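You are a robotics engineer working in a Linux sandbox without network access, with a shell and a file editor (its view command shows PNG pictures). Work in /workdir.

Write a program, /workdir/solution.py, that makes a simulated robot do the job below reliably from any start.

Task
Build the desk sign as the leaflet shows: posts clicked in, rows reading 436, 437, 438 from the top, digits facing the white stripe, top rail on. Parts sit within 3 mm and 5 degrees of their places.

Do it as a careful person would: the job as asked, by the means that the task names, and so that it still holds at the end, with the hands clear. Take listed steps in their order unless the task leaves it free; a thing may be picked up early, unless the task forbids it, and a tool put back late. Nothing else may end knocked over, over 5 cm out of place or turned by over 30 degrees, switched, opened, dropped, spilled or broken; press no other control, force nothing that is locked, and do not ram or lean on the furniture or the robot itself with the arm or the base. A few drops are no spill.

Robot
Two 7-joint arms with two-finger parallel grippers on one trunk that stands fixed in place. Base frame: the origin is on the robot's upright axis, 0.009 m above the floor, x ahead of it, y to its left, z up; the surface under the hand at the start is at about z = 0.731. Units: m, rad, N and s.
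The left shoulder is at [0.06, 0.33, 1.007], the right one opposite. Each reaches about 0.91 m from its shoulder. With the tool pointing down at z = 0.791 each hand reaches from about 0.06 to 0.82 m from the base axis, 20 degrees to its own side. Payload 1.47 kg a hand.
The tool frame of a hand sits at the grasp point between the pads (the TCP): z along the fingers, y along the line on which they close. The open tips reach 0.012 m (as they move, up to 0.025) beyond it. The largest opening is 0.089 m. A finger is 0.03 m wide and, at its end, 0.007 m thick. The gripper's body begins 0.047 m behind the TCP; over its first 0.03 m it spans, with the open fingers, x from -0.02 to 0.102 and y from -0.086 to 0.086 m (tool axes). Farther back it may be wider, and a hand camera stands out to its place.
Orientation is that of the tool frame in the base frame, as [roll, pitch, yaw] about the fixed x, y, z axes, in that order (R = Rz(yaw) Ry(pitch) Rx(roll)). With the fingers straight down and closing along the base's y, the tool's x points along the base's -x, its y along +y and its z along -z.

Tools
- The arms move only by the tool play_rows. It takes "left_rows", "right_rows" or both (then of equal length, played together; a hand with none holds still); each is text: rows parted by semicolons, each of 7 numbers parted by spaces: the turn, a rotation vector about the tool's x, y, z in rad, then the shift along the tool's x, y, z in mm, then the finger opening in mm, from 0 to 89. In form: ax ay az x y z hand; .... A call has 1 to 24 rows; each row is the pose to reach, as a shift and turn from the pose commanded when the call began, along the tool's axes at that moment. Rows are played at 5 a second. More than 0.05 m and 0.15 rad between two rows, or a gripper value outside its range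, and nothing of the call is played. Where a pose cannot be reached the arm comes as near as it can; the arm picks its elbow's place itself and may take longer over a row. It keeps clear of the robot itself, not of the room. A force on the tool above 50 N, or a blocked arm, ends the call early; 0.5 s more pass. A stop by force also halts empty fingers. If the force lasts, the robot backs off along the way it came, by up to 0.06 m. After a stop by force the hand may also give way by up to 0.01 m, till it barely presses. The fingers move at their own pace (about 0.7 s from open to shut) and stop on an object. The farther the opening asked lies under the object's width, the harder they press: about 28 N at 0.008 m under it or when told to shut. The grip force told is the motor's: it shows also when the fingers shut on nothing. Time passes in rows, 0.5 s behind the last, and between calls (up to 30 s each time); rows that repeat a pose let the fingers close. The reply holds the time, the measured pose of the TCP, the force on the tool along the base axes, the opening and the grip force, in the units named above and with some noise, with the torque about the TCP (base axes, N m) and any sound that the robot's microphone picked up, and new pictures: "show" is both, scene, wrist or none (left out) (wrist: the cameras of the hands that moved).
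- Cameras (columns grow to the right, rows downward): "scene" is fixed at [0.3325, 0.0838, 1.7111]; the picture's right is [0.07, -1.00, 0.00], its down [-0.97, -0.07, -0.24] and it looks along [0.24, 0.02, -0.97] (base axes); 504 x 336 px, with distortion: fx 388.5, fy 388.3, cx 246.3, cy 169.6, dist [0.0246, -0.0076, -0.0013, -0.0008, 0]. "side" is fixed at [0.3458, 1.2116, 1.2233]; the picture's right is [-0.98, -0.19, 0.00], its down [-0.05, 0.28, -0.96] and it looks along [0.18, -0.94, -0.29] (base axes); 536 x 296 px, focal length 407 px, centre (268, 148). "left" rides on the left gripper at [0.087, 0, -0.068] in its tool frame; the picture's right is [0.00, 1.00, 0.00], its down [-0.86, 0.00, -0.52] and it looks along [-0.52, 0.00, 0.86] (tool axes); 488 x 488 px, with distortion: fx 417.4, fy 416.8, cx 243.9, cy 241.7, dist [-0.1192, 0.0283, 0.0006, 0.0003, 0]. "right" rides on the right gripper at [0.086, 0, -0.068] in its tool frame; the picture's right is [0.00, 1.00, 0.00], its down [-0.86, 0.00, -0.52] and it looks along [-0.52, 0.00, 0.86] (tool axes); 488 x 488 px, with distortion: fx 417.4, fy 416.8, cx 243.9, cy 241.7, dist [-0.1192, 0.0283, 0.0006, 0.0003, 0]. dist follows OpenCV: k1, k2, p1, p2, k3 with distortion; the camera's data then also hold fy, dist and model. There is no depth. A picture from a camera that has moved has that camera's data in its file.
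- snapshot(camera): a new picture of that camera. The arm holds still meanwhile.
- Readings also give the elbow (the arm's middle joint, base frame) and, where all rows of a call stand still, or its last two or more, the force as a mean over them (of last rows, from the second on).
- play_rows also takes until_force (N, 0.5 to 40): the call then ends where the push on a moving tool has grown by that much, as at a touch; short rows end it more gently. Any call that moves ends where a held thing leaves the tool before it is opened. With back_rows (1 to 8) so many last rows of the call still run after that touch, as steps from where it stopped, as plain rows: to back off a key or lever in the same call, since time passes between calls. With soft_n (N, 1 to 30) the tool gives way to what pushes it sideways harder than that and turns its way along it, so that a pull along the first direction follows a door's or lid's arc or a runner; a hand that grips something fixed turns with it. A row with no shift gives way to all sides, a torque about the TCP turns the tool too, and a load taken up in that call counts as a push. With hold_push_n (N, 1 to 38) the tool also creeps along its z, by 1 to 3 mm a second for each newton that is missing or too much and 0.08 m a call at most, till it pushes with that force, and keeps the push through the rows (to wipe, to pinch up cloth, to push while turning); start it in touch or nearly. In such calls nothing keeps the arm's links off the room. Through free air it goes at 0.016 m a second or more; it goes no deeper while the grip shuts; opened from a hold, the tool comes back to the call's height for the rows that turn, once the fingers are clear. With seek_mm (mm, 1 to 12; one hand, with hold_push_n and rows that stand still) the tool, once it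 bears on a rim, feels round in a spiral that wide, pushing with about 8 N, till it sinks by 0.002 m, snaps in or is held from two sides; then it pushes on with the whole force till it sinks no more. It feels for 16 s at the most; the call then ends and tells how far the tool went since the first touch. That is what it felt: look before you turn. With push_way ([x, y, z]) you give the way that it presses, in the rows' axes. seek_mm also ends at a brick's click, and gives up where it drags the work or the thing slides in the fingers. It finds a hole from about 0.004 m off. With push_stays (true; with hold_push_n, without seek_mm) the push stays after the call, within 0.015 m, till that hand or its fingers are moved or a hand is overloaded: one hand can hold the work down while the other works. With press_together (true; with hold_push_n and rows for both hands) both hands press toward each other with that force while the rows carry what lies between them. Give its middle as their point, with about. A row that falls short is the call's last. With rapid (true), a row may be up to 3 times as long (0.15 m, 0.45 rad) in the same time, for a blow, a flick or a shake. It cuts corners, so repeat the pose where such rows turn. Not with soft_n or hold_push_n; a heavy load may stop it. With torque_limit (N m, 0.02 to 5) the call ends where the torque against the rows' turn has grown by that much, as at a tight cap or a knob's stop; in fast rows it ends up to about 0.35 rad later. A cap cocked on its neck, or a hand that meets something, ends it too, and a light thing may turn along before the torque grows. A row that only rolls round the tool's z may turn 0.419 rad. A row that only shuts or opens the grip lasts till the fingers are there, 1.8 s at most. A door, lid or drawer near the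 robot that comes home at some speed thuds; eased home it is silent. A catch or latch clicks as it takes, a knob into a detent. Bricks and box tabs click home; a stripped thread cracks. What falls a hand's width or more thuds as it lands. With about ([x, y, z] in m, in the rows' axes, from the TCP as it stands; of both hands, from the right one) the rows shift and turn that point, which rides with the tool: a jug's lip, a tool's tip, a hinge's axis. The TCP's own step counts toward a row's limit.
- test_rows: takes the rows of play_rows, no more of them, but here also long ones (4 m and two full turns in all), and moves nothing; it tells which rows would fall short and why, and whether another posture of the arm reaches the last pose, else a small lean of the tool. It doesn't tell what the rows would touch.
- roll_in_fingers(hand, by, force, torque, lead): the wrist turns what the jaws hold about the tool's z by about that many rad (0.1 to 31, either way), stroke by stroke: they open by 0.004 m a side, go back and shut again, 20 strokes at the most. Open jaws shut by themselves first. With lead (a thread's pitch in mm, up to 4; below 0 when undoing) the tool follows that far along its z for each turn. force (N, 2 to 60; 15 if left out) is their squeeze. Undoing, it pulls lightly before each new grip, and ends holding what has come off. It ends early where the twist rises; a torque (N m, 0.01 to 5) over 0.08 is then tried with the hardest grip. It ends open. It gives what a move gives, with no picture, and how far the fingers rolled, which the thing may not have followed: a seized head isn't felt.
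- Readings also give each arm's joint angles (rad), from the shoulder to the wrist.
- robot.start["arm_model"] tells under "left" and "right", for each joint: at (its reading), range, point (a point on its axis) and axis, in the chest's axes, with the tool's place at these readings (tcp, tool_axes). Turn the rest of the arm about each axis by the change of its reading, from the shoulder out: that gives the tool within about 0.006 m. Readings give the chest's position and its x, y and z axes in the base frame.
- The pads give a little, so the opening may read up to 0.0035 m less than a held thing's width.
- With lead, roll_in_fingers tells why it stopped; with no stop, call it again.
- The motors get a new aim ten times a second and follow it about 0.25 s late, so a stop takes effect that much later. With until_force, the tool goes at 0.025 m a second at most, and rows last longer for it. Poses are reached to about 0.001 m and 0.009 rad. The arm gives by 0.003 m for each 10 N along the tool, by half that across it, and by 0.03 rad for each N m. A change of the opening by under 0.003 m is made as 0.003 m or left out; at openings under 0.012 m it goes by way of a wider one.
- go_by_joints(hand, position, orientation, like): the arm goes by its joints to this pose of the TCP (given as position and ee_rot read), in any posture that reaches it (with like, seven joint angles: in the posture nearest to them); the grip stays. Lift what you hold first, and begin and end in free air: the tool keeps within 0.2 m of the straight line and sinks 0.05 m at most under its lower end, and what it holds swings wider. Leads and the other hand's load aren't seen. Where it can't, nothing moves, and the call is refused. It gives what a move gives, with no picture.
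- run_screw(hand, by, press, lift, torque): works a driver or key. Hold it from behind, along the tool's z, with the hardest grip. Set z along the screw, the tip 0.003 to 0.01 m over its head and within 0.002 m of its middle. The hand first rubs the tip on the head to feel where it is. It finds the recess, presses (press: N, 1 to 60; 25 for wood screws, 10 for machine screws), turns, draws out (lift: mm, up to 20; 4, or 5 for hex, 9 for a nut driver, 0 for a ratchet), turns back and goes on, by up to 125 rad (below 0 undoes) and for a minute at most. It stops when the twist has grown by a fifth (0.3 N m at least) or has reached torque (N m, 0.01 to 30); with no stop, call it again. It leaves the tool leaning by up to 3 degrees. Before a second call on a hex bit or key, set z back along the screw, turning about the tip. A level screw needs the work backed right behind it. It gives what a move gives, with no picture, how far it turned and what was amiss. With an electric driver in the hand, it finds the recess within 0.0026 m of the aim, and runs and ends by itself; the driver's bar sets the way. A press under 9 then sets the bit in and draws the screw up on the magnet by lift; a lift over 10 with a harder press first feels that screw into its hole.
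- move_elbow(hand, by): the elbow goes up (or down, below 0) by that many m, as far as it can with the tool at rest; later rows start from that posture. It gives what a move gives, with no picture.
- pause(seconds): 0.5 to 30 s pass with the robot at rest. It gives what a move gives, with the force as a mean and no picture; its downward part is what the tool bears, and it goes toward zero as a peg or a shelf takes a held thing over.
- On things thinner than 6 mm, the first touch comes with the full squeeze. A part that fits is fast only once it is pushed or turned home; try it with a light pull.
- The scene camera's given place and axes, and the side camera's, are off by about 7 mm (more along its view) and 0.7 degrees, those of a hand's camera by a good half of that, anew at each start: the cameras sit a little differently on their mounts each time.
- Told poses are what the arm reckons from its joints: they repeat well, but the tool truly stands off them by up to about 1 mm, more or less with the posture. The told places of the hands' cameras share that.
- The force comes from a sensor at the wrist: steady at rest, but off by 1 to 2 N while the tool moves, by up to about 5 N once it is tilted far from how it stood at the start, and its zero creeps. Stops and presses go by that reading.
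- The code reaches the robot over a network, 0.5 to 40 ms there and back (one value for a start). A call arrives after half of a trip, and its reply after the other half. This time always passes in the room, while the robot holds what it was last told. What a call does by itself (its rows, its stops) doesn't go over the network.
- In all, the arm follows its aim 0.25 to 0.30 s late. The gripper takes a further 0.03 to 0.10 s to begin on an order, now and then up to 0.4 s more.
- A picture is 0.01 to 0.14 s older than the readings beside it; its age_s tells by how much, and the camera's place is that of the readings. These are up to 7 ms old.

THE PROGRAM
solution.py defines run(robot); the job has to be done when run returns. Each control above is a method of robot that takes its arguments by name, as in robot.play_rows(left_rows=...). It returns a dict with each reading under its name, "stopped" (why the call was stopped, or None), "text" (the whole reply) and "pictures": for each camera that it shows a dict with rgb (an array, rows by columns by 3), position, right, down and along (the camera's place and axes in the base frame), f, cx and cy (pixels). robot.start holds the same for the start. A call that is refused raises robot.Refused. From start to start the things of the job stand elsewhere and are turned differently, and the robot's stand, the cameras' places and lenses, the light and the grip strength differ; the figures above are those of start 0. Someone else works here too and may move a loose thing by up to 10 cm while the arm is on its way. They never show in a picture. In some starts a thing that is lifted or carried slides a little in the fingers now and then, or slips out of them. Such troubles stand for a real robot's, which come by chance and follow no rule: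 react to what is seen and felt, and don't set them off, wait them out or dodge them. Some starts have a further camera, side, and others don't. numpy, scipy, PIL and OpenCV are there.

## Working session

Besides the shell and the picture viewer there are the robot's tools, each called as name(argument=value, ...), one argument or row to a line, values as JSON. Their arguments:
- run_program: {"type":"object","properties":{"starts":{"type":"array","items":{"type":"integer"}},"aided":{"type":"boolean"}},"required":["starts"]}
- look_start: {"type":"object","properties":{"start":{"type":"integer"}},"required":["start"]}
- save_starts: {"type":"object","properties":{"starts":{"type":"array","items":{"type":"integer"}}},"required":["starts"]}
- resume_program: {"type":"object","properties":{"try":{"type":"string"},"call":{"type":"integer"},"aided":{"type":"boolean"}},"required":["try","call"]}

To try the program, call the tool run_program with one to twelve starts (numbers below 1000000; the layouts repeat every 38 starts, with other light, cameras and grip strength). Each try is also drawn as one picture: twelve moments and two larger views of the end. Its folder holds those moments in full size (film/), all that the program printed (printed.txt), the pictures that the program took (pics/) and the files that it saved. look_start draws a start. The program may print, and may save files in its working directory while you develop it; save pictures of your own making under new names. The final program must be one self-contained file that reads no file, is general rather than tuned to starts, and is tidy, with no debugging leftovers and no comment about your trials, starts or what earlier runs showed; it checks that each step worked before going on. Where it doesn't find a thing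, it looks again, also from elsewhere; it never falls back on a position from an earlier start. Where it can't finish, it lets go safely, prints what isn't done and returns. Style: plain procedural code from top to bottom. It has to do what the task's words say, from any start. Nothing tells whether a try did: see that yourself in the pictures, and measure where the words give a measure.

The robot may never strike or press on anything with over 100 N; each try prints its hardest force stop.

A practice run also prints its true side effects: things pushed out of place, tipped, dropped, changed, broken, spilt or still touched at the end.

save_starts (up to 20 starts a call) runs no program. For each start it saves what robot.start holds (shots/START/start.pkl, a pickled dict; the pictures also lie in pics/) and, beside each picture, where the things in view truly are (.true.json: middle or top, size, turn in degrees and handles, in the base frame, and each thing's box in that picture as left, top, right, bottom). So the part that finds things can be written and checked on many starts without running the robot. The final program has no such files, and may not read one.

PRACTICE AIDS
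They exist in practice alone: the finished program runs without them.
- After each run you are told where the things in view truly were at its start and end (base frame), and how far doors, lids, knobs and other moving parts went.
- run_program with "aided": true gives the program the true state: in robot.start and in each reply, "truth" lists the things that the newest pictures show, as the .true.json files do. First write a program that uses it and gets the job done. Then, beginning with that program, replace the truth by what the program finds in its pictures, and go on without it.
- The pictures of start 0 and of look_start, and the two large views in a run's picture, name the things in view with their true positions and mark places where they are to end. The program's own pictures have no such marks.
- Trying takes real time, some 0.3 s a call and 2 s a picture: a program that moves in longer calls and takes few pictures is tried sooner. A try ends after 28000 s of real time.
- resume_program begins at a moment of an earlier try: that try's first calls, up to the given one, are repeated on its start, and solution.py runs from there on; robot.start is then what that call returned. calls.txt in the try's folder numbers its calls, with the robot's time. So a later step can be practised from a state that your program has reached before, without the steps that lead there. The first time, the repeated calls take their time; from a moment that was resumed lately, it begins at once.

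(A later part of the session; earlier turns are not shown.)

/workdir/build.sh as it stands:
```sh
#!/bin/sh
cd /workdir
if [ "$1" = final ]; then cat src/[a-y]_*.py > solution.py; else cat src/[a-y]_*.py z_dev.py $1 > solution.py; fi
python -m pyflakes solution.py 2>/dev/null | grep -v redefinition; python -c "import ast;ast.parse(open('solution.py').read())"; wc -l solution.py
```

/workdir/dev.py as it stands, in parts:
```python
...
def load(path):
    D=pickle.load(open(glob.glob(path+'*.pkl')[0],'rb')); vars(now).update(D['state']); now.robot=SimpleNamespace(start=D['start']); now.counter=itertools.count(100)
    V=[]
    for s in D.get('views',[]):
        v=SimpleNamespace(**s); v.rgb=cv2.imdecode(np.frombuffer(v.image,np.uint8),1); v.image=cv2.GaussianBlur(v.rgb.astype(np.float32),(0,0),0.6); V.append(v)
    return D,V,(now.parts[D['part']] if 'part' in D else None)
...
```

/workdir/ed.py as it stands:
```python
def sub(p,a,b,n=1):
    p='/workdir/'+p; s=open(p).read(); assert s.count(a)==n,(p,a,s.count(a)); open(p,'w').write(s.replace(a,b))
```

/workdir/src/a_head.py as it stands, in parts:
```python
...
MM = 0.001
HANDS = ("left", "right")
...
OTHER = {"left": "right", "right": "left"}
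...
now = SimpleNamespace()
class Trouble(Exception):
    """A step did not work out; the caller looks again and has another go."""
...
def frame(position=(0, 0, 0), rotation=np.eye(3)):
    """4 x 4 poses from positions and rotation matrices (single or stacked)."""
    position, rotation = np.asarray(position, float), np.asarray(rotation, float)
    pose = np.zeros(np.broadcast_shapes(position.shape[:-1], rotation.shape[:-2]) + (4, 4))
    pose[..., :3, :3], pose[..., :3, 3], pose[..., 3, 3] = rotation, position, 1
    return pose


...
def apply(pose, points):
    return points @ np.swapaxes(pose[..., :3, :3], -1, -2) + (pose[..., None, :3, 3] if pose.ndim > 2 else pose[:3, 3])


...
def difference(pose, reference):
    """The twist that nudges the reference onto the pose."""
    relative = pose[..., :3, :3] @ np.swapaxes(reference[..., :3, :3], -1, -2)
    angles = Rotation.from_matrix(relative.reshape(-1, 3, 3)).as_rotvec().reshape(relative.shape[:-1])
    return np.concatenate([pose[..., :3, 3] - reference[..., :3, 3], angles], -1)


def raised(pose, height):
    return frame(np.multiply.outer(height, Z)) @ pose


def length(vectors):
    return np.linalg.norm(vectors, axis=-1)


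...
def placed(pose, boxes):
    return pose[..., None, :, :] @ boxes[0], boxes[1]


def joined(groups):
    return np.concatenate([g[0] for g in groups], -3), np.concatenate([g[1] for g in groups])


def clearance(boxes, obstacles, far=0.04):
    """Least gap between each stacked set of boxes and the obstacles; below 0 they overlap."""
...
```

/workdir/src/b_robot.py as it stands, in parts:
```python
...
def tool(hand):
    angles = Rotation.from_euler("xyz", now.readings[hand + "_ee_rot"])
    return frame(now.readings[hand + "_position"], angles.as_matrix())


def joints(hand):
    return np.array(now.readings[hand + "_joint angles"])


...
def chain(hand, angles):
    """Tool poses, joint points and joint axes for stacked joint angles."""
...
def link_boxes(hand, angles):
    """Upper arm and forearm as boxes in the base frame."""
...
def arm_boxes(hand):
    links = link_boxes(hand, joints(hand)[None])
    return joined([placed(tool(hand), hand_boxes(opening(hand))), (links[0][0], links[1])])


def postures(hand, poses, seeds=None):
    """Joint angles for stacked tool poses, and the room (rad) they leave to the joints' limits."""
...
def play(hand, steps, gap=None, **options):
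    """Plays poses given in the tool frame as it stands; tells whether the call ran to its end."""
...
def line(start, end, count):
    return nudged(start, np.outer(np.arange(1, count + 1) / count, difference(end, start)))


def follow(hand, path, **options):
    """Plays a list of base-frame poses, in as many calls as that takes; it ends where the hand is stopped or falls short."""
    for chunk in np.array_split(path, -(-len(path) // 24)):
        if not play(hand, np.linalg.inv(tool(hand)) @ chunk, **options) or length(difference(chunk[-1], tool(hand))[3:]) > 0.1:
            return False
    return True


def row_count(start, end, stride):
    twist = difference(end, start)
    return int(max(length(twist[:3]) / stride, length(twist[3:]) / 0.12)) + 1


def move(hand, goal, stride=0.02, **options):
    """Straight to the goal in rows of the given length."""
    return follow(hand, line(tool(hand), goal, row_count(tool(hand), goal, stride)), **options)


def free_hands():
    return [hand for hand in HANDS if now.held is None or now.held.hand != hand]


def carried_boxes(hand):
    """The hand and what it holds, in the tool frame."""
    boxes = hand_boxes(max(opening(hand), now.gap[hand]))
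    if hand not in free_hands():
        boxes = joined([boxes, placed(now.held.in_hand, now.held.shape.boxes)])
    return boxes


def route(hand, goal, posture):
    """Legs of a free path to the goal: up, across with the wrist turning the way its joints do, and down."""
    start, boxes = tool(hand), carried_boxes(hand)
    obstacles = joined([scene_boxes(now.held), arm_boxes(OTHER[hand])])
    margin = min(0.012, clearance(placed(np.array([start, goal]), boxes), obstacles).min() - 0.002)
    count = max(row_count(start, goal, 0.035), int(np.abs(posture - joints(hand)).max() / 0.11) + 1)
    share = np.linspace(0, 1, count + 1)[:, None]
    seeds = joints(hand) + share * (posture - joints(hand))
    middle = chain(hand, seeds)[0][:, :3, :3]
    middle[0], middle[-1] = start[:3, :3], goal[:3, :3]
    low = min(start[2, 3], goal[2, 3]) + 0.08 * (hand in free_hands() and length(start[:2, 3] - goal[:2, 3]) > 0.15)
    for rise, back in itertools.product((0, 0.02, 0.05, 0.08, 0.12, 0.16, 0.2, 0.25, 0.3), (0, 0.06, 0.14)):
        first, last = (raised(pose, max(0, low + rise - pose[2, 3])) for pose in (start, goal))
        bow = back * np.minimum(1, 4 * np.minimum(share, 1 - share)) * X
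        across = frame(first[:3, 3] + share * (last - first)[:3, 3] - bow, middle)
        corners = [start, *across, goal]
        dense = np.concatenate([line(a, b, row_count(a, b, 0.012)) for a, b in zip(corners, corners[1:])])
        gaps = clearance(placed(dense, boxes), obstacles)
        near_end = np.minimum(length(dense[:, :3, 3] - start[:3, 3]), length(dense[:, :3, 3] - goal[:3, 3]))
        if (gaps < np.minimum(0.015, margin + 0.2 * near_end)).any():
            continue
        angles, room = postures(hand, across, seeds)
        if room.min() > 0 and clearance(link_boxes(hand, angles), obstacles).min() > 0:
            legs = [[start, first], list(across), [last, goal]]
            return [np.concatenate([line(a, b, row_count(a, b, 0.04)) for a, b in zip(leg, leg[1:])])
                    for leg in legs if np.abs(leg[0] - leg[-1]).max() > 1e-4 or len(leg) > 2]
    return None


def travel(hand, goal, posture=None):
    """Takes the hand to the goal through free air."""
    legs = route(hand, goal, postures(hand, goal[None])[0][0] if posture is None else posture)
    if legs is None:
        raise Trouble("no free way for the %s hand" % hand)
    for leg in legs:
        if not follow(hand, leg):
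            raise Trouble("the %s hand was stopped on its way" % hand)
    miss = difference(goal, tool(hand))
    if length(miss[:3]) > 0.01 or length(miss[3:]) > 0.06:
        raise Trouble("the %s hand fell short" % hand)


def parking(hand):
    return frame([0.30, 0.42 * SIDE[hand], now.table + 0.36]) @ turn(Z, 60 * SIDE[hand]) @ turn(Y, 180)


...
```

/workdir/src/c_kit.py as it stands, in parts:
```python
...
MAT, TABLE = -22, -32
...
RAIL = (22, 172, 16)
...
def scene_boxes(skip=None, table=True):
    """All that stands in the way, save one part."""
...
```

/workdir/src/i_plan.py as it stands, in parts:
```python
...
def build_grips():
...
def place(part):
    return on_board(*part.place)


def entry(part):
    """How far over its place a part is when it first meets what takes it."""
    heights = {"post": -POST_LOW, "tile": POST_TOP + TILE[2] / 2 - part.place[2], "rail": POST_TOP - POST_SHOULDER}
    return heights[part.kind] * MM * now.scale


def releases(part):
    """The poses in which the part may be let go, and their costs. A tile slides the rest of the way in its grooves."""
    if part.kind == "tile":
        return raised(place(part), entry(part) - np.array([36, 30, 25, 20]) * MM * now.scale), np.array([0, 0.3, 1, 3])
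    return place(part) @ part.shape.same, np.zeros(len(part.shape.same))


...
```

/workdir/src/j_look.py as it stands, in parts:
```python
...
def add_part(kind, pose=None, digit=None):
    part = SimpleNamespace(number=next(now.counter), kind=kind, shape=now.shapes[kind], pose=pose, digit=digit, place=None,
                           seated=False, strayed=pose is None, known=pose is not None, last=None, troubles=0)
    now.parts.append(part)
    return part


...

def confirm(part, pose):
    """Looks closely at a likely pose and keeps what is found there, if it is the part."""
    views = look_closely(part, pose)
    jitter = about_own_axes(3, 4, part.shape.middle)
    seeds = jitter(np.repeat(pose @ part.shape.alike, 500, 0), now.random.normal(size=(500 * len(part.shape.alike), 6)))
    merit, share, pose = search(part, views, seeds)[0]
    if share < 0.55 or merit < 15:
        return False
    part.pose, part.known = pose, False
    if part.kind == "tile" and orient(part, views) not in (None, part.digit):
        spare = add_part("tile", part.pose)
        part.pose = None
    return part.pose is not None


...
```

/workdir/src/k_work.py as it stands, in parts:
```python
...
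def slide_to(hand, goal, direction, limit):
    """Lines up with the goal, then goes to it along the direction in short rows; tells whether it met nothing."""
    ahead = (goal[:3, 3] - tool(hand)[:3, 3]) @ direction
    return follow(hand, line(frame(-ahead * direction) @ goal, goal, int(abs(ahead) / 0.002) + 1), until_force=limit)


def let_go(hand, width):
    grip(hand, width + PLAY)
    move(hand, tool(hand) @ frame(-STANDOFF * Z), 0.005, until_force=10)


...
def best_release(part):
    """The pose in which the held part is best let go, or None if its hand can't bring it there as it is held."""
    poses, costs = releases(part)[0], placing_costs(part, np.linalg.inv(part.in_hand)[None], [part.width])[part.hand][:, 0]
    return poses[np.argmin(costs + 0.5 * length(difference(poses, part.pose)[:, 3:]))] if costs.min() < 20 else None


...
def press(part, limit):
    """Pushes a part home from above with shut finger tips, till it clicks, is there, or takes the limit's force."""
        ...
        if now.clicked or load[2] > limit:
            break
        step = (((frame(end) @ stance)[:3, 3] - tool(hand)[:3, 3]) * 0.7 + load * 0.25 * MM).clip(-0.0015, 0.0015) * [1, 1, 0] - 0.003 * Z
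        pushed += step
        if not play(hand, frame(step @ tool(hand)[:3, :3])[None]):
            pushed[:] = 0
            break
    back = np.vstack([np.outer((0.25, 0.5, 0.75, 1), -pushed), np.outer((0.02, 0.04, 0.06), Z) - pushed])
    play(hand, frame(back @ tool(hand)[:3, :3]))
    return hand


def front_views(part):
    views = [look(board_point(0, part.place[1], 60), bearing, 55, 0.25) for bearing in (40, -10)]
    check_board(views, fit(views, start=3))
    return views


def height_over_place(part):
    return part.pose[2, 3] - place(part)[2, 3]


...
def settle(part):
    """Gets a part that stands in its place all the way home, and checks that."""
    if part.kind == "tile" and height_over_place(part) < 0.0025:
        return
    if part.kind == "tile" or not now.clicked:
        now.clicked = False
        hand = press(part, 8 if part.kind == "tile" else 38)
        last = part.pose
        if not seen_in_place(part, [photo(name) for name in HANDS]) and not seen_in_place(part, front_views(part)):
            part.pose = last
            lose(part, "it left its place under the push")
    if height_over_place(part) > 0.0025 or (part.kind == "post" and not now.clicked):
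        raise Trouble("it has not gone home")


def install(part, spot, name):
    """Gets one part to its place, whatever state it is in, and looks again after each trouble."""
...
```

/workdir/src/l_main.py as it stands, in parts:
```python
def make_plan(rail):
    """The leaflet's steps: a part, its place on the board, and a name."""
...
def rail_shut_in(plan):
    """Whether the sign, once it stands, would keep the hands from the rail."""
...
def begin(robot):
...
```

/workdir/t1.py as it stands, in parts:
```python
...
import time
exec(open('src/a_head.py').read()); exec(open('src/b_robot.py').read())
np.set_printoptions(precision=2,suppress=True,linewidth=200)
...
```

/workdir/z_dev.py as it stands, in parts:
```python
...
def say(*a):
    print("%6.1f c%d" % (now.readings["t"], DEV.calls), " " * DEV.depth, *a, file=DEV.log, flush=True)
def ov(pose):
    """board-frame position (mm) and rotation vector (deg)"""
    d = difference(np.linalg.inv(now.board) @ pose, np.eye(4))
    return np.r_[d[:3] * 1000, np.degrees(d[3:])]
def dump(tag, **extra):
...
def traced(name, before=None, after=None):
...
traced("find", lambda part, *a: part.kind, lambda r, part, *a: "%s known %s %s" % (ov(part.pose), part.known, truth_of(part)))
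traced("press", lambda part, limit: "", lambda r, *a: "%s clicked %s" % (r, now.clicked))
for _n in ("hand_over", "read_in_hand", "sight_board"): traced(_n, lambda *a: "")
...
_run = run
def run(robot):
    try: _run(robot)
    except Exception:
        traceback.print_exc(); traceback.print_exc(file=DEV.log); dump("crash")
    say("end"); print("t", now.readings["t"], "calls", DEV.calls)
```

```bash
cd /workdir && grep -v "    step" runs/014_start38/log.txt | cut -c1-240 | head -62; ls runs/014_start38 | head -50; sed -n 108,135p runs/014_start38/calls.txt | cut -c1-200
```

```text
   4.0 c2  >survey 
   4.0 c2   >sight_board 
  28.4 c17   <calibrate [87. 85.] cpu 0.1
  82.9 c38   step left [-371.5  301.2  329.8] [-0.3 -0.4  0.1]
 143.5 c58   <calibrate [87. 85. 94. 95. 99. 90. 97. 97.] cpu 0.2
 143.5 c58   <calibrate [87. 86. 94. 95. 99. 90. 97. 97. 92. 89. 92. 90.] cpu 0.2
 143.5 c58  <survey d001 board [659.8  99.  761.6] scale 0.957 mounts [array([ 1.4,  0.9,  0.5,  0.9, -0.4, -2.7]), array([ 0.9,  4.9, -3.7, -0.2,  0.4, -4.7])] digits ['2', '4', '3', '3', '8', '3', '6', '4', '5', '7', '4'] leaflet [array([
 143.5 c58  >find rail
 143.5 c58   >search d002
 143.5 c58   <search [(90, 0.99, array([-146.,  -17.,  -13.,   -0.,    0., -179.])), (90, 0.99, array([-146.,  -17.,  -13.,   -1.,    0., -179.])), (90, 0.99, array([-146.,  -17.,  -13.,   -2.,    0., -179.]))] cpu 4.3
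 163.6 c64   >search d003
 163.6 c64   <search [(112, 0.96, array([-145.,  -17.,  -14.,   -1.,    0., -179.])), (111, 0.96, array([-145.,  -17.,  -14.,   -1.,    0., -179.])), (19, 0.49, array([-144.,  -18.,   -9.,  -92.,   -1., -154.]))] cpu 1.3
 163.6 c64  <find [-145.3  -17.1  -13.7   -0.7    0.  -179. ] known False est-true [-0.5  0.3 -0.1] tilt 0 cpu 6.2
 163.6 c64  <rank_grasps [(1.8, 'left', array([ 0.,  0., 23.]), [0.0, -0.0, -1.0], [0.0, 1.0, -0.0])] cpu 0.9
 163.6 c64  >install ==== post 2
 163.6 c64   <rank_grasps [(1.2, 'left', array([  0.,   0., 107.]), [0.0, -0.0, -1.0], [0.0, 1.0, -0.0])] cpu 0.4
 171.4 c68   >close_in left look [92.4] [ 17.5 157.5  -7.3   0.    0.1  -0.2] est-true [-0.3 -0.3 -0.7] tilt 0
 176.2 c70    <slide_to True left [-0.1  0.1  0.3 -1.1 -0.4 -0.4] F [ 0.2 -0.8  0.2] cpu 0.0
 177.1 c71   <close_in width 15.3 of 15.3 cpu 0.0
 179.8 c73   step left [ 17.5 157.2 144.9] [ 0.4 -0.4 -0.2]
 193.6 c80   <measure d004 moved [ 0.1  0.  -0.7  0.1 -0.1 -0.3] at [ 0.3 24.8 42.4 -0.2  0.3  0.3] fits [(126, 0.94, 0.97), (-11, 0.3, 0.95), (35, 0.47, 0.97)] est-true [ 0.4 -0.  -0. ] tilt 0 cpu 0.6
 196.2 c83   <measure d005 moved [ 0.   0.3 -0.   0.  -0.1 -0.2] at [ 0.7 23.2 17.4 -0.3 -0.2  0.4] fits [(125, 0.93, 0.97), (-8, 0.33, 0.94), (23, 0.46, 0.96)] est-true [ 0.3 -0.4  0. ] tilt 0 cpu 0.6
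 199.5 c84   <slide_to True left [-0.6  0.1 -3.4 -4.1 -1.8  9. ] F [-0.9 -1.3  5.1] cpu 0.0
 204.0 c88   <seen_in_place d006 True [ 0.3 23.9  0.3 -0.   0.   0.3] [96.] est-true [ 0.1 -0.  -1.1] tilt 0 cpu 0.4
 204.0 c88   >press 
 209.6 c91     reply ['stopped in row 12 (left hand): the force on the tool changed by as much as was asked; the commanded pose now l'] [-0.3 -0.4  1.1] [-0.2  0.2 -0.5]
 209.6 c91    <slide_to False left [-0.5 -0.3 -4.1  3.1 -1.6 -0.2] F [-0.3 -0.4  1.1] cpu 0.0
 215.7 c99    reply ['heard: snap'] [-3.3 -0.3 30.7] [-0.1  0.2 -0.4]
 217.7 c100   <press left clicked True cpu 0.1
 217.7 c102   <seen_in_place d007 True [ 0.1 23.8 -0.7 -0.   0.1  0.6] [95.2] est-true [ 0.  -0.1 -1.1] tilt 0 cpu 0.4
 217.7 c102  <install est-true [-0.2 -0.  -0.4] tilt 0 cpu 5.9
 217.7 c102  >install ==== post 1
 217.7 c102   <rank_grasps [(1.2, 'left', array([  0.,   0., 107.]), [0.0, -0.0, -1.0], [0.0, 1.0, -0.0])] cpu 0.4
 229.7 c107   step left [  2.5  23.7 241. ] [ 0.3 -0.4  0.3]
 232.8 c110   >close_in left look [92.3] [ 17.1 215.1  -7.4  -0.    0.1  -0. ] est-true [-0.7 -0.9 -0.8] tilt 0
 237.6 c112    <slide_to True left [-0.1 -0.3  0.5 -0.2  4.7  6.2] F [ 0.  -0.5  0.3] cpu 0.0
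 238.6 c113   <close_in width 15.3 of 15.3 cpu 0.0
 248.1 c119   <measure d008 moved [ 0.3  0.  -0.9 -0.1 -0.1 -0.1] at [ 0.6 71.5 41.9 -0.2 -0.1  0.3] fits [(131, 0.82, 0.94), (22, 0.43, 0.94), (10, 0.39, 0.94)] est-true [-0.2 -0.4  0.5] tilt 0 cpu 0.6
 250.8 c122   <measure d009 moved [ 0.2  0.1  0.  -0.   0.  -0.2] at [-0.7 71.7 16.8 -0.2  0.   0.5] fits [(129, 0.82, 0.93), (19, 0.41, 0.92), (128, 0.81, 0.93)] est-true [-0.5 -0.1  0.4] tilt 0 cpu 0.6
 254.1 c123   <slide_to True left [-0.8 -0.2 -3.5  0.   0.   0. ] F [-0.6  0.1  3.3] cpu 0.0
 258.0 c127   <seen_in_place d010 True [ 0.6 71.8  1.1 -0.1 -0.   1. ] [80.6] est-true [-0.2 -0.1 -0.3] tilt 0 cpu 0.4
 258.0 c127   >press 
 263.4 c130     reply ['stopped in row 12 (left hand): the force on the tool changed by as much as was asked; the commanded pose now l'] [-0.2 -0.5  0.9] [-0.1  0.2 -0.3]
 263.4 c130    <slide_to False left [-0.4 -0.1 -4.1  2.2  1.6 -4.7] F [-0.2 -0.5  0.9] cpu 0.0
 268.8 c137    reply ['heard: snap'] [-1.5  0.1 24.6] [-0.2  0.2 -0.4]
 270.7 c138   <press left clicked True cpu 0.1
 270.7 c140   <seen_in_place d011 True [ 0.5 71.9 -0.1 -0.1 -0.   1.2] [80.3] est-true [ 0.6 -0.1 -0.4] tilt 0 cpu 0.4
 270.7 c140  <install est-true [ 0.2 -0.2 -0.4] tilt 0 cpu 3.7
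 270.7 c140  >install ==== post 3
 270.7 c140   <rank_grasps [(1.6, 'left', array([ -4.,   0., 120.]), [0.26, 0.0, -0.97], [0.97, 0.0, 0.26])] cpu 0.3
 282.5 c146   >close_in left look [87.4] [  17.1 -158.4   -7.4   -0.    -0.1   -0.4] est-true [-0.  -0.9 -0.8] tilt 0
 287.3 c148    <slide_to True left [-0.3 -0.4 -0.4  1.3 -0.9  1.2] F [ 0.3 -0.2  0.9] cpu 0.0
 288.5 c149   <close_in width 13.6 of 13.4 cpu 0.0
 291.2 c151   step left [  13.2 -157.6  157.7] [ 0.2 -0.7  0.3]
 304.1 c157   <measure d012 moved [ 0.3  0.1 -0.3 -0.  -0.  -0. ] at [  0.3 -24.1  41.6  -0.2  -0.2   0.1] fits [(99, 0.85, 0.88), (99, 0.85, 0.88)] est-true [-0.4  0.1  0.2] tilt 0 cpu 0.6
 306.8 c160   <measure d013 moved [ 0.4 -0.2 -0.3 -0.  -0.1  0.1] at [  0.1 -24.3  17.5  -0.2  -0.1   0. ] fits [(89, 0.81, 0.89), (89, 0.81, 0.89)] est-true [ 0.4 -0.1  0.1] tilt 0 cpu 0.6
 310.0 c161   <slide_to True left [-0.9  0.3 -3.4 -0.  -1.   2. ] F [-1.   0.2  4.7] cpu 0.0
 314.4 c165   <seen_in_place d014 True [  0.4 -24.1   1.2  -0.   -0.    0.4] [90.6] est-true [-0.1 -0.1 -0.2] tilt 0 cpu 0.4
 314.4 c165   >press 
 320.4 c168     reply ['stopped in row 12 (left hand): the force on the tool changed by as much as was asked; the commanded pose now l'] [ 0.4 -0.2  1.5] [ 0.1  0.  -0.4]
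 320.4 c168    <slide_to False left [-0.6  0.4 -4.2 -3.3  4.3  1.2] F [ 0.4 -0.2  1.5] cpu 0.0
 326.5 c176    reply ['heard: snap'] [-2.7  0.1 26.7] [ 0.  -0.2 -0.4]
calls.txt
d001_survey.pkl
d002_search.pkl
d003_search.pkl
d004_measure.pkl
d005_measure.pkl
d006_seen.pkl
d007_seen.pkl
d008_measure.pkl
d009_measure.pkl
d010_seen.pkl
d011_seen.pkl
d012_measure.pkl
d013_measure.pkl
d014_seen.pkl
d015_seen.pkl
d016_measure.pkl
d017_measure.pkl
d018_seen.pkl
d019_seen.pkl
d020_measure.pkl
d021_measure.pkl
d022_seen.pkl
d023_measure.pkl
d024_measure.pkl
d025_seen.pkl
d026_crash.pkl
film
film.png
log.txt
pics
printed.txt
solution.py
108 231.7 s play_rows
109 232.8 s play_rows
110 232.8 s snapshot
111 235.4 s play_rows
112 237.6 s play_rows
113 238.6 s play_rows
114 240.3 s play_rows
115 242.0 s play_rows
116 247.0 s play_rows
117 248.1 s play_rows
118 248.2 s snapshot
119 248.2 s snapshot
120 250.8 s play_rows
121 250.8 s snapshot
122 250.8 s snapshot
123 254.1 s play_rows
124 255.0 s play_rows
125 258.0 s play_rows
126 258.0 s snapshot
127 258.0 s snapshot
128 259.7 s play_rows
129 260.5 s play_rows
130 263.4 s play_rows
131 264.2 s play_rows
132 264.9 s play_rows
133 265.7 s play_rows
134 266.5 s play_rows
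135 267.2 s play_rows
```

```bash
cd /workdir && cat > e1.py <<'EOF'
from ed import sub
s=open('src/b_robot.py').read()
a=s.index('def route('); b=s.index('def travel(')
s=s[:a]+'''def route(hand, goal, posture):
    """Legs of a free path to the goal: up, across with the wrist turning the way its joints do, and down."""
    start, boxes = tool(hand), carried_boxes(hand)
    ends, obstacles = np.array([start, goal]), joined([scene_boxes(now.held), arm_boxes(OTHER[hand])])
    margins = np.minimum(0.01, clearance(placed(ends, boxes), obstacles) - 0.002)
    count = max(row_count(start, goal, 0.035), int(np.abs(posture - joints(hand)).max() / 0.11) + 1)
    share = np.linspace(0, 1, count + 1)[:, None]
    seeds = joints(hand) + share * (posture - joints(hand))
    middle = chain(hand, seeds)[0][:, :3, :3]
    middle[[0, -1]] = ends[:, :3, :3]
    low = ends[:, 2, 3].min() + 0.08 * (hand in free_hands() and length((start - goal)[:2, 3]) > 0.15)
    best, least_lack = None, np.inf
    for rise, back in itertools.product((0, 0.02, 0.05, 0.08, 0.12, 0.16, 0.2, 0.25, 0.3), (0, 0.06, 0.14)):
        first, last = raised(ends, np.maximum(0, low + rise - ends[:, 2, 3]))
        bow = back * np.minimum(1, 4 * np.minimum(share, 1 - share)) * X
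        across = frame(first[:3, 3] + share * (last - first)[:3, 3] - bow, middle)
        dense = rows_along([start, *across, goal], 0.012)
        gaps = clearance(placed(dense, boxes), obstacles)
        aside = length(difference(dense[:, None], ends) * [1, 1, 0, 0.1, 0.1, 0.1])
        lack = (np.minimum(0.015, (margins + 0.2 * aside).min(1)) - gaps).max()
        if lack >= least_lack or (gaps < np.minimum(0.003, (margins + 0.05 * aside).min(1))).any():
            continue
        angles, room = postures(hand, across, seeds)
        if room.min() > 0 and clearance(link_boxes(hand, angles), obstacles).min() > 0:
            legs = [leg for leg in ([start, first], across, [last, goal]) if np.abs(leg[0] - leg[-1]).max() > 1e-4]
            best, least_lack = [rows_along(leg, 0.04) for leg in legs], lack
            if lack <= 0:
                break
    return best


'''+s[b:]
open('src/b_robot.py','w').write(s)
sub('src/b_robot.py','''def move(hand, goal, stride=0.02, **options):
    """Straight to the goal in rows of the given length."""
    return follow(hand, line(tool(hand), goal, row_count(tool(hand), goal, stride)), **options)
''','''def rows_along(corners, stride):
    return np.concatenate([line(a, b, row_count(a, b, stride)) for a, b in zip(corners, corners[1:])])


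def move(hand, goal, stride=0.02, **options):
    """Straight to the goal in rows of the given length."""
    return follow(hand, rows_along([tool(hand), goal], stride), **options)
''')
sub('src/i_plan.py','''        return raised(place(part), entry(part) - np.array([36, 30, 25, 20]) * MM * now.scale), np.array([0, 0.3, 1, 3])
''','''        heights = np.maximum(entry(part) - np.array([62, 36, 30, 25, 20]) * MM * now.scale, 0.002)
        return raised(place(part), heights), np.array([0, 1, 1.3, 2, 4])
''')
sub('src/j_look.py','spare = add_part("tile", part.pose)','add_part("tile", part.pose)')
sub('src/k_work.py','        hand = press(part, 8','        press(part, 8')
sub('src/k_work.py','''    play(hand, frame(back @ tool(hand)[:3, :3]))
    return hand
''','''    play(hand, frame(back @ tool(hand)[:3, :3]))
''')
s=open('src/k_work.py').read()
a=s.index('def front_views('); b=s.index('def height_over_place(')
fv=s[a:b]; open('src/k_work.py','w').write(s[:a]+s[b:])
sub('src/j_look.py','def confirm(part, pose):',fv+'def confirm(part, pose):')
s=open('src/l_main.py').read()
a=s.index('def run(robot)')
s=s[:a]+'''def persist(name, action, *arguments):
    """Has a few goes at something that may not work out at once."""
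    for _ in range(3):
        try:
            return action(*arguments)
        except Trouble as trouble:
            print("%s: %s" % (name, trouble))
    raise Trouble("%s did not work out" % name)


def put_down(part):
    """Lays the held part on the mat, where that is freest."""
    spots = apply(now.board, np.array(list(itertools.product((-130, -100, -70), range(-90, 91, 30), [MAT]))) * MM * now.scale)
    points = apply(part.pose, part.shape.hull[:, 0])
    poses = frame(spots - np.append(points[:, :2].mean(0), points[:, 2].min()) + 0.02 * Z) @ tool(part.hand)
    gaps = clearance(placed(poses, carried_boxes(part.hand)), scene_boxes(part))
    travel(part.hand, poses[np.argmax(gaps + 0.05 * postures(part.hand, poses)[1].clip(-1, 0.2))])
    slide_to(part.hand, raised(tool(part.hand), -0.025), -Z, 3)
    now.held = None
    let_go(part.hand, part.width)


def withdraw():
    """Lets go of what is still held and takes both hands clear of the work."""
    steps = [("putting a part down", put_down, now.held)] * (now.held is not None)
    for step in steps + [("taking the %s hand clear" % hand, park, hand) for hand in HANDS]:
        try:
            persist(*step)
        except Trouble as trouble:
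            print("%s." % trouble)


def run(robot):
    begin(robot)
    plan = []
    try:
        views = persist("finding the work", survey)
        rail = add_part("rail")
        plan = make_plan(rail)
        persist("finding the rail", find, rail, views)
        if rail_shut_in(plan):
            install(rail, (-100, 0, MAT + RAIL[2] / 2), "the rail, out of the way")
        for step in plan:
            install(*step)
        print("The sign is built.")
    except Trouble as trouble:
        print("Giving up: %s." % trouble)
        print("Not done: %s." % (", ".join(name for part, _, name in plan if not part.seated) or "the whole sign"))
    withdraw()
'''
open('src/l_main.py','w').write(s)
EOF
python e1.py && sed -i 's/"%s clicked %s" % (r, now.clicked)/"clicked %s" % now.clicked/' z_dev.py && cat >> z_dev.py <<'EOF'
_route = route
def route(hand, goal, posture):
    r = _route(hand, goal, posture)
    if r is None: say("no route", hand, ov(goal), dump("route", hand=hand, goal=goal, posture=posture))
    return r
traced("bring", lambda part: None)
traced("settle", lambda part: None)
EOF
./build.sh && cat > t10.py <<'EOF'
exec(open('dev.py').read())
D,V,_=load('runs/014_start38/d026'); build_grips()
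hand='left'; part=now.held
t=time.time()
rel=best_release(part); print(ov(rel))
goal=raised(rel, place(part)[2,3]+entry(part)+0.028-rel[2,3])@np.linalg.inv(part.in_hand)
for goal in (goal,parking(hand)):
  posture=postures(hand,goal[None])[0][0]
  r=route(hand,goal,posture); print([(len(l),ov(l[-1])) for l in r],time.time()-t)
EOF
python t10.py
```

```text
1722 solution.py
[ -0.02 -47.84  83.27   0.     0.    -0.  ]
[(1, array([-123.58, -191.32,   70.95,  127.78,  126.54,    1.12])), (10, array([   0.07,  -47.7 ,  198.23, -127.24, -127.31,    0.46]))] 0.08787798881530762
[(2, array([-123.59, -191.31,  100.95,  127.78,  126.54,    1.12])), (34, array([-375.1 ,  303.22,  329.21,  -93.72,  153.67,   -0.03]))] 0.18959784507751465
```

```bash
cd /workdir && python - <<'EOF'
from ed import sub
sub('src/b_robot.py','if np.abs(leg[0] - leg[-1]).max() > 1e-4]','if np.ptp(leg, axis=0).max() > 1e-4]')
EOF
./build.sh
```

```text
1722 solution.py
```

run_program(
  starts=[38,8,12,0,22,17],
  aided=true,
)

```text
start 38: the program ran to its end; ended at 453 s after 242 calls; force stops 0; side effects: none; picture: runs/015_start38/film.png
truly, at the start (base frame, m): number four tile middle [0.547, 0.296, 0.76], turned -93.0 degrees; number three tile middle [0.619, 0.349, 0.76], turned -93.0 degrees; number eight tile middle [0.528, -0.086, 0.76], turned -93.0 degrees; number four tile middle [0.614, 0.238, 0.76], turned -93.0 degrees; number three tile middle [0.531, -0.031, 0.76], turned -93.0 degrees; number seven tile middle [0.598, -0.09, 0.76], turned -93.0 degrees; number four tile middle [0.595, -0.145, 0.76], turned -93.0 degrees; number three tile middle [0.544, 0.241, 0.76], turned -93.0 degrees; number six tile middle [0.617, 0.293, 0.76], turned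 -93.0 degrees; sign top rail middle [0.514, 0.089, 0.748], turned 88.0 degrees; grooved post middle [0.688, 0.314, 0.81], turned -93.0 degrees; grooved post middle [0.685, 0.256, 0.81], turned -93.0 degrees; grooved post middle [0.669, -0.059, 0.81], turned -93.0 degrees; grooved post middle [0.667, -0.117, 0.81], turned -93.0 degrees; number five tile middle [0.601, -0.034, 0.76], turned -93.0 degrees; number two tile middle [0.549, 0.352, 0.76], turned -93.0 degrees
truly, at the end (base frame, m): number four tile middle [0.547, 0.296, 0.76], turned -93.0 degrees; number three tile middle [0.619, 0.349, 0.76], turned -93.0 degrees; number eight tile middle [0.528, -0.086, 0.76], turned -93.0 degrees; number four tile middle [0.662, 0.147, 0.781], turned -93.0 degrees; number three tile middle [0.531, -0.031, 0.76], turned -93.0 degrees; number seven tile middle [0.598, -0.09, 0.76], turned -93.0 degrees; number four tile middle [0.595, -0.145, 0.76], turned -93.0 degrees; number three tile middle [0.544, 0.241, 0.76], turned -93.0 degrees; number six tile middle [0.617, 0.293, 0.76], turned -93.0 degrees; sign top rail middle [0.514, 0.089, 0.748], turned 88.0 degrees; grooved post middle [0.663, 0.171, 0.817], turned -93.0 degrees; grooved post middle [0.661, 0.123, 0.817], turned -93.0 degrees; grooved post middle [0.659, 0.075, 0.817], turned -93.0 degrees; grooved post middle [0.656, 0.027, 0.817], turned -93.0 degrees; purple cutting middle [0.478, -0.38, 0.787], turned 167.0 degrees; green cutting middle [0.545, -0.383, 0.787], turned 87.0 degrees
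the 3 of 438: no free way for the right hand
the 3 of 438: no free way for the right hand
the 3 of 438: no free way for the right hand
the 3 of 438: no free way for the right hand
the 3 of 438: no free way for the right hand
the 3 of 438: no free way for the right hand
the 3 of 438: no free way for the right hand
the 3 of 438: no free way for the right hand
the 3 of 438: no free way for the right hand
Giving up: the 3 of 438 is not in.
Not done: the 3 of 438, the 8 of 438, the 4 of 437, the 3 of 437, the 7 of 437, the 4 of 436, the 3 of 436, the 6 of 436, the top rail.
t 452.8 calls 242

start 8: the program ran to its end; ended at 447 s after 166 calls; force stops 0; side effects: none; picture: runs/015_start8/film.png
truly, at the start (base frame, m): number four tile middle [0.593, 0.204, 0.778], turned -96.0 degrees; number three tile middle [0.671, 0.252, 0.778], turned -96.0 degrees; number eight tile middle [0.55, -0.187, 0.778], turned -96.0 degrees; number four tile middle [0.658, 0.139, 0.778], turned -96.0 degrees; number three tile middle [0.556, -0.13, 0.778], turned -96.0 degrees; number seven tile middle [0.621, -0.195, 0.778], turned -96.0 degrees; number four tile middle [0.615, -0.251, 0.778], turned -96.0 degrees; number three tile middle [0.587, 0.147, 0.778], turned -96.0 degrees; number six tile middle [0.665, 0.196, 0.778], turned -96.0 degrees; sign top rail middle [0.759, -0.022, 0.757], turned 86.0 degrees; grooved post middle [0.739, 0.212, 0.83], turned -96.0 degrees; grooved post middle [0.732, 0.154, 0.83], turned -96.0 degrees; grooved post middle [0.696, -0.168, 0.83], turned -96.0 degrees; grooved post middle [0.69, -0.227, 0.83], turned -96.0 degrees; number two tile middle [0.6, 0.26, 0.778], turned -96.0 degrees; purple cutting middle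 [0.483, -0.472, 0.805], turned 164.0 degrees
truly, at the end (base frame, m): number four tile middle [0.593, 0.204, 0.778], turned -96.0 degrees; number three tile middle [0.671, 0.252, 0.778], turned -96.0 degrees; number eight tile middle [0.55, -0.187, 0.778], turned -96.0 degrees; number four tile middle [0.658, 0.139, 0.778], turned -96.0 degrees; number three tile middle [0.556, -0.13, 0.778], turned -96.0 degrees; number seven tile middle [0.621, -0.195, 0.778], turned -96.0 degrees; number four tile middle [0.615, -0.251, 0.778], turned -96.0 degrees; number three tile middle [0.587, 0.147, 0.778], turned -96.0 degrees; number six tile middle [0.665, 0.196, 0.778], turned -96.0 degrees; sign top rail middle [0.759, -0.022, 0.757], turned 86.0 degrees; grooved post middle [0.739, 0.212, 0.83], turned -96.0 degrees; grooved post middle [0.732, 0.154, 0.83], turned -96.0 degrees; grooved post middle [0.696, -0.168, 0.83], turned -96.0 degrees; grooved post middle [0.69, -0.227, 0.83], turned -96.0 degrees; purple cutting middle [0.483, -0.472, 0.805], turned 164.0 degrees; green cutting middle [0.551, -0.48, 0.805], turned 84.0 degrees
the rail, out of the way: no hand can get at it
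the rail, out of the way: no hand can get at it
the rail, out of the way: no hand can get at it
the rail, out of the way: no hand can get at it
the rail, out of the way: no hand can get at it
the rail, out of the way: no hand can get at it
the rail, out of the way: no hand can get at it
the rail, out of the way: no hand can get at it
the rail, out of the way: no hand can get at it
Giving up: the rail, out of the way is not in.
Not done: post 2, post 1, post 3, post 4, the 4 of 438, the 3 of 438, the 8 of 438, the 4 of 437, the 3 of 437, the 7 of 437, the 4 of 436, the 3 of 436, the 6 of 436, the top rail.
t 446.9 calls 166

start 12: the program ran to its end; ended at 476 s after 240 calls; force stops 0; side effects: none; picture: runs/015_start12/film.png
truly, at the start (base frame, m): number four tile middle [0.487, 0.254, 0.768], turned -84.0 degrees; number three tile middle [0.557, 0.322, 0.768], turned -84.0 degrees; number eight tile middle [0.532, -0.164, 0.768], turned -84.0 degrees; number four tile middle [0.57, 0.201, 0.768], turned -84.0 degrees; number three tile middle [0.526, -0.103, 0.768], turned -84.0 degrees; number seven tile middle [0.608, -0.156, 0.768], turned -84.0 degrees; number four tile middle [0.615, -0.216, 0.768], turned -84.0 degrees; number three tile middle [0.494, 0.193, 0.768], turned -84.0 degrees; number six tile middle [0.563, 0.262, 0.768], turned -84.0 degrees; sign top rail middle [0.467, 0.033, 0.753], turned 104.0 degrees; grooved post middle [0.637, 0.296, 0.824], turned -84.0 degrees; grooved post middle [0.643, 0.234, 0.824], turned -84.0 degrees; grooved post middle [0.681, -0.111, 0.824], turned -84.0 degrees; grooved post middle [0.687, -0.174, 0.824], turned -84.0 degrees; number two tile middle [0.481, 0.314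, 0.768], turned -84.0 degrees; number five tile middle [0.602, -0.095, 0.768], turned -84.0 degrees
truly, at the end (base frame, m): number four tile middle [0.487, 0.254, 0.768], turned -84.0 degrees; number three tile middle [0.557, 0.322, 0.768], turned -84.0 degrees; number eight tile middle [0.532, -0.164, 0.768], turned -84.0 degrees; number four tile middle [0.637, 0.112, 0.792], turned -83.0 degrees; number three tile middle [0.526, -0.103, 0.768], turned -84.0 degrees; number seven tile middle [0.608, -0.156, 0.768], turned -84.0 degrees; number four tile middle [0.615, -0.216, 0.768], turned -84.0 degrees; number three tile middle [0.494, 0.193, 0.768], turned -84.0 degrees; number six tile middle [0.563, 0.262, 0.768], turned -84.0 degrees; sign top rail middle [0.467, 0.033, 0.753], turned 104.0 degrees; grooved post middle [0.635, 0.138, 0.831], turned -84.0 degrees; grooved post middle [0.64, 0.085, 0.831], turned -84.0 degrees; grooved post middle [0.646, 0.033, 0.831], turned -83.0 degrees; grooved post middle [0.652, -0.019, 0.831], turned 97.0 degrees; purple cutting middle [0.538, -0.443, 0.79], turned 176.0 degrees; number two tile middle [0.481, 0.314, 0.768], turned -84.0 degrees
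the 3 of 438: no free way for the right hand
the 3 of 438: no free way for the right hand
the 3 of 438: no free way for the right hand
the 3 of 438: no free way for the right hand
the 3 of 438: no free way for the right hand
the 3 of 438: no free way for the right hand
the 3 of 438: no free way for the right hand
the 3 of 438: no free way for the right hand
the 3 of 438: no free way for the right hand
Giving up: the 3 of 438 is not in.
Not done: the 3 of 438, the 8 of 438, the 4 of 437, the 3 of 437, the 7 of 437, the 4 of 436, the 3 of 436, the 6 of 436, the top rail.
t 476.3 calls 240

start 0: the program ran to its end; ended at 14 s after 10 calls; force stops 0; side effects: none; picture: runs/015_start0/film.png
truly, at the start (base frame, m): number four tile middle [0.547, 0.296, 0.76], turned -93.0 degrees; number three tile middle [0.619, 0.349, 0.76], turned -93.0 degrees; number eight tile middle [0.528, -0.086, 0.76], turned -93.0 degrees; number four tile middle [0.614, 0.238, 0.76], turned -93.0 degrees; number three tile middle [0.531, -0.031, 0.76], turned -93.0 degrees; number seven tile middle [0.598, -0.09, 0.76], turned -93.0 degrees; number four tile middle [0.595, -0.145, 0.76], turned -93.0 degrees; number three tile middle [0.544, 0.241, 0.76], turned -93.0 degrees; number six tile middle [0.617, 0.293, 0.76], turned -93.0 degrees; sign top rail middle [0.514, 0.089, 0.748], turned 88.0 degrees; grooved post middle [0.688, 0.314, 0.81], turned -93.0 degrees; grooved post middle [0.685, 0.256, 0.81], turned -93.0 degrees; grooved post middle [0.669, -0.059, 0.81], turned -93.0 degrees; grooved post middle [0.667, -0.117, 0.81], turned -93.0 degrees; number two tile middle [0.549, 0.352, 0.76], turned -93.0 degrees; filler cap middle [0.498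, -0.301, 0.74], turned 87.0 degrees
truly, at the end (base frame, m): number four tile middle [0.547, 0.296, 0.76], turned -93.0 degrees; number three tile middle [0.619, 0.349, 0.76], turned -93.0 degrees; number eight tile middle [0.528, -0.086, 0.76], turned -93.0 degrees; number four tile middle [0.614, 0.238, 0.76], turned -93.0 degrees; number three tile middle [0.531, -0.031, 0.76], turned -93.0 degrees; number seven tile middle [0.598, -0.09, 0.76], turned -93.0 degrees; number four tile middle [0.595, -0.145, 0.76], turned -93.0 degrees; number three tile middle [0.544, 0.241, 0.76], turned -93.0 degrees; number six tile middle [0.617, 0.293, 0.76], turned -93.0 degrees; sign top rail middle [0.514, 0.089, 0.748], turned 88.0 degrees; grooved post middle [0.688, 0.314, 0.81], turned -93.0 degrees; grooved post middle [0.685, 0.256, 0.81], turned -93.0 degrees; grooved post middle [0.669, -0.059, 0.81], turned -93.0 degrees; grooved post middle [0.667, -0.117, 0.81], turned -93.0 degrees; purple cutting middle [0.478, -0.38, 0.787], turned 167.0 degrees; green cutting middle [0.545, -0.383, 0.787], turned 87.0 degrees
Traceback (most recent call last):
ValueError: not enough values to unpack (expected 2, got 0)

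During handling of the above exception, another exception occurred:

Traceback (most recent call last):
  File "solution.py", line 1712, in run
    try: _run(robot)
         ~~~~^^^^^^^
  File "solution.py", line 1611, in run
    views = persist("finding the work", survey)
  File "solution.py", line 1579, in persist
    return action(*arguments)
  File "solution.py", line 1677, in outer
    try: r = inner(*a, **k)
             ~~~~~^^^^^^^^^
  File "solution.py", line 1166, in survey
    far = sight_board()
  File "solution.py", line 1677, in outer
    try: r = inner(*a, **k)
             ~~~~~^^^^^^^^^
  File "solution.py", line 1137, in sight_board
    view = vantage(hand, target, 20 * SIDE[hand], 25, 0.46)
  File "solution.py", line 526, in vantage
    if route(hand, poses[k], angles[k]) is not None:
       ~~~~~^^^^^^^^^^^^^^^^^^^^^^^^^^^
  File "solution.py", line 1719, in route
    if r is None: say("no route", hand, ov(goal), dump("route", hand=hand, goal=goal, posture=posture))
                                        ~~^^^^^^
  File "solution.py", line 1634, in ov
    d = difference(np.linalg.inv(now.board) @ pose, np.eye(4))
                   ~~~~~~~~~~~~~^^^^^^^^^^^
numpy.linalg.LinAlgError: 0-dimensional array given. Array must be at least two-dimensional
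t 13.6 calls 10

start 22: the program ran to its end; ended at 435 s after 256 calls; force stops 0; side effects: none; picture: runs/015_start22/film.png
truly, at the start (base frame, m): number four tile middle [0.54, 0.275, 0.763], turned -90.0 degrees; number three tile middle [0.614, 0.333, 0.763], turned -90.0 degrees; number eight tile middle [0.541, -0.13, 0.763], turned -90.0 degrees; number four tile middle [0.614, 0.216, 0.763], turned -90.0 degrees; number three tile middle [0.541, -0.071, 0.763], turned -90.0 degrees; number seven tile middle [0.615, -0.13, 0.763], turned -90.0 degrees; number four tile middle [0.615, -0.188, 0.763], turned -90.0 degrees; number three tile middle [0.541, 0.216, 0.763], turned -90.0 degrees; number six tile middle [0.614, 0.275, 0.763], turned -90.0 degrees; sign top rail middle [0.547, 0.072, 0.75], turned -90.0 degrees; grooved post middle [0.688, 0.3, 0.816], turned -90.0 degrees; grooved post middle [0.688, 0.24, 0.816], turned -90.0 degrees; grooved post middle [0.689, -0.094, 0.816], turned -90.0 degrees; grooved post middle [0.689, -0.155, 0.816], turned -90.0 degrees; number two tile middle [0.54, 0.333, 0.763], turned -90.0 degrees; sign parts board middle [0.61, 0.073, 0.745], turned -90.0 degrees
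truly, at the end (base frame, m): number four tile middle [0.541, 0.275, 0.763], turned -90.0 degrees; number three tile middle [0.614, 0.333, 0.763], turned -90.0 degrees; number eight tile middle [0.541, -0.13, 0.763], turned -90.0 degrees; number four tile middle [0.614, 0.216, 0.763], turned -90.0 degrees; number three tile middle [0.541, -0.071, 0.763], turned -90.0 degrees; number seven tile middle [0.615, -0.13, 0.763], turned -90.0 degrees; number four tile middle [0.615, -0.188, 0.763], turned -90.0 degrees; number three tile middle [0.541, 0.216, 0.763], turned -90.0 degrees; number six tile middle [0.614, 0.275, 0.763], turned -90.0 degrees; sign top rail middle [0.547, 0.072, 0.75], turned -90.0 degrees; grooved post middle [0.67, 0.149, 0.823], turned -91.0 degrees; grooved post middle [0.67, 0.098, 0.823], turned -90.0 degrees; grooved post middle [0.671, 0.047, 0.823], turned -91.0 degrees; grooved post middle [0.671, -0.003, 0.823], turned -89.0 degrees; number five tile middle [0.615, -0.071, 0.763], turned -90.0 degrees; sign parts board middle [0.61, 0.073, 0.745], turned -90.0 degrees
post 4: it has not gone home
the 4 of 438: no free way for the right hand
the 4 of 438: no free way for the right hand
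the 4 of 438: no free way for the right hand
the 4 of 438: no free way for the right hand
the 4 of 438: no free way for the right hand
the 4 of 438: no free way for the right hand
the 4 of 438: no free way for the right hand
the 4 of 438: no free way for the right hand
the 4 of 438: no free way for the right hand
Giving up: the 4 of 438 is not in.
Not done: the 4 of 438, the 3 of 438, the 8 of 438, the 4 of 437, the 3 of 437, the 7 of 437, the 4 of 436, the 3 of 436, the 6 of 436, the top rail.
taking the left hand clear: no free way for the left hand
taking the left hand clear: no free way for the left hand
taking the left hand clear: no free way for the left hand
taking the left hand clear did not work out.
taking the right hand clear: no free way for the right hand
taking the right hand clear: no free way for the right hand
taking the right hand clear: no free way for the right hand
taking the right hand clear did not work out.
t 434.5 calls 256

start 17: the program ran to its end; ended at 224 s after 99 calls; force stops 0; side effects: none; picture: runs/015_start17/film.png
truly, at the start (base frame, m): number four tile middle [0.536, 0.176, 0.77], turned -87.0 degrees; number three tile middle [0.603, 0.235, 0.77], turned -87.0 degrees; number eight tile middle [0.554, -0.208, 0.77], turned -87.0 degrees; number four tile middle [0.609, 0.123, 0.77], turned -87.0 degrees; number three tile middle [0.551, -0.153, 0.77], turned -87.0 degrees; number seven tile middle [0.624, -0.205, 0.77], turned -87.0 degrees; number four tile middle [0.627, -0.261, 0.77], turned -87.0 degrees; number three tile middle [0.539, 0.12, 0.77], turned -87.0 degrees; number six tile middle [0.606, 0.179, 0.77], turned -87.0 degrees; sign top rail middle [0.52, -0.003, 0.759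], turned -78.0 degrees; grooved post middle [0.675, 0.206, 0.821], turned -87.0 degrees; grooved post middle [0.678, 0.149, 0.821], turned -87.0 degrees; grooved post middle [0.693, -0.168, 0.821], turned -87.0 degrees; grooved post middle [0.695, -0.226, 0.821], turned -87.0 degrees; number two tile middle [0.533, 0.232, 0.77], turned -87.0 degrees; number five tile middle [0.621, -0.149, 0.77], turned -87.0 degrees
truly, at the end (base frame, m): number four tile middle [0.536, 0.176, 0.77], turned -87.0 degrees; number three tile middle [0.604, 0.235, 0.77], turned -87.0 degrees; number eight tile middle [0.554, -0.208, 0.77], turned -87.0 degrees; number four tile middle [0.609, 0.123, 0.77], turned -87.0 degrees; number three tile middle [0.551, -0.153, 0.77], turned -87.0 degrees; number seven tile middle [0.624, -0.205, 0.77], turned -87.0 degrees; number four tile middle [0.627, -0.261, 0.77], turned -87.0 degrees; number three tile middle [0.539, 0.12, 0.77], turned -87.0 degrees; number six tile middle [0.606, 0.179, 0.77], turned -87.0 degrees; sign top rail middle [0.52, -0.003, 0.759], turned -78.0 degrees; grooved post middle [0.675, 0.206, 0.821], turned -87.0 degrees; grooved post middle [0.667, 0.013, 0.828], turned -88.0 degrees; grooved post middle [0.693, -0.168, 0.821], turned -87.0 degrees; grooved post middle [0.695, -0.226, 0.821], turned -87.0 degrees; purple cutting middle [0.53, -0.505, 0.798], turned 173.0 degrees; filler cap middle [0.544, -0.424, 0.75], turned 93.0 degrees
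post 1: no free way for the right hand
post 1: no free way for the right hand
post 1: no free way for the right hand
post 1: no free way for the right hand
post 1: no free way for the right hand
post 1: no free way for the right hand
post 1: no free way for the right hand
post 1: no free way for the right hand
post 1: no free way for the right hand
Giving up: post 1 is not in.
Not done: post 1, post 3, post 4, the 4 of 438, the 3 of 438, the 8 of 438, the 4 of 437, the 3 of 437, the 7 of 437, the 4 of 436, the 3 of 436, the 6 of 436, the top rail.
t 224.0 calls 99
```

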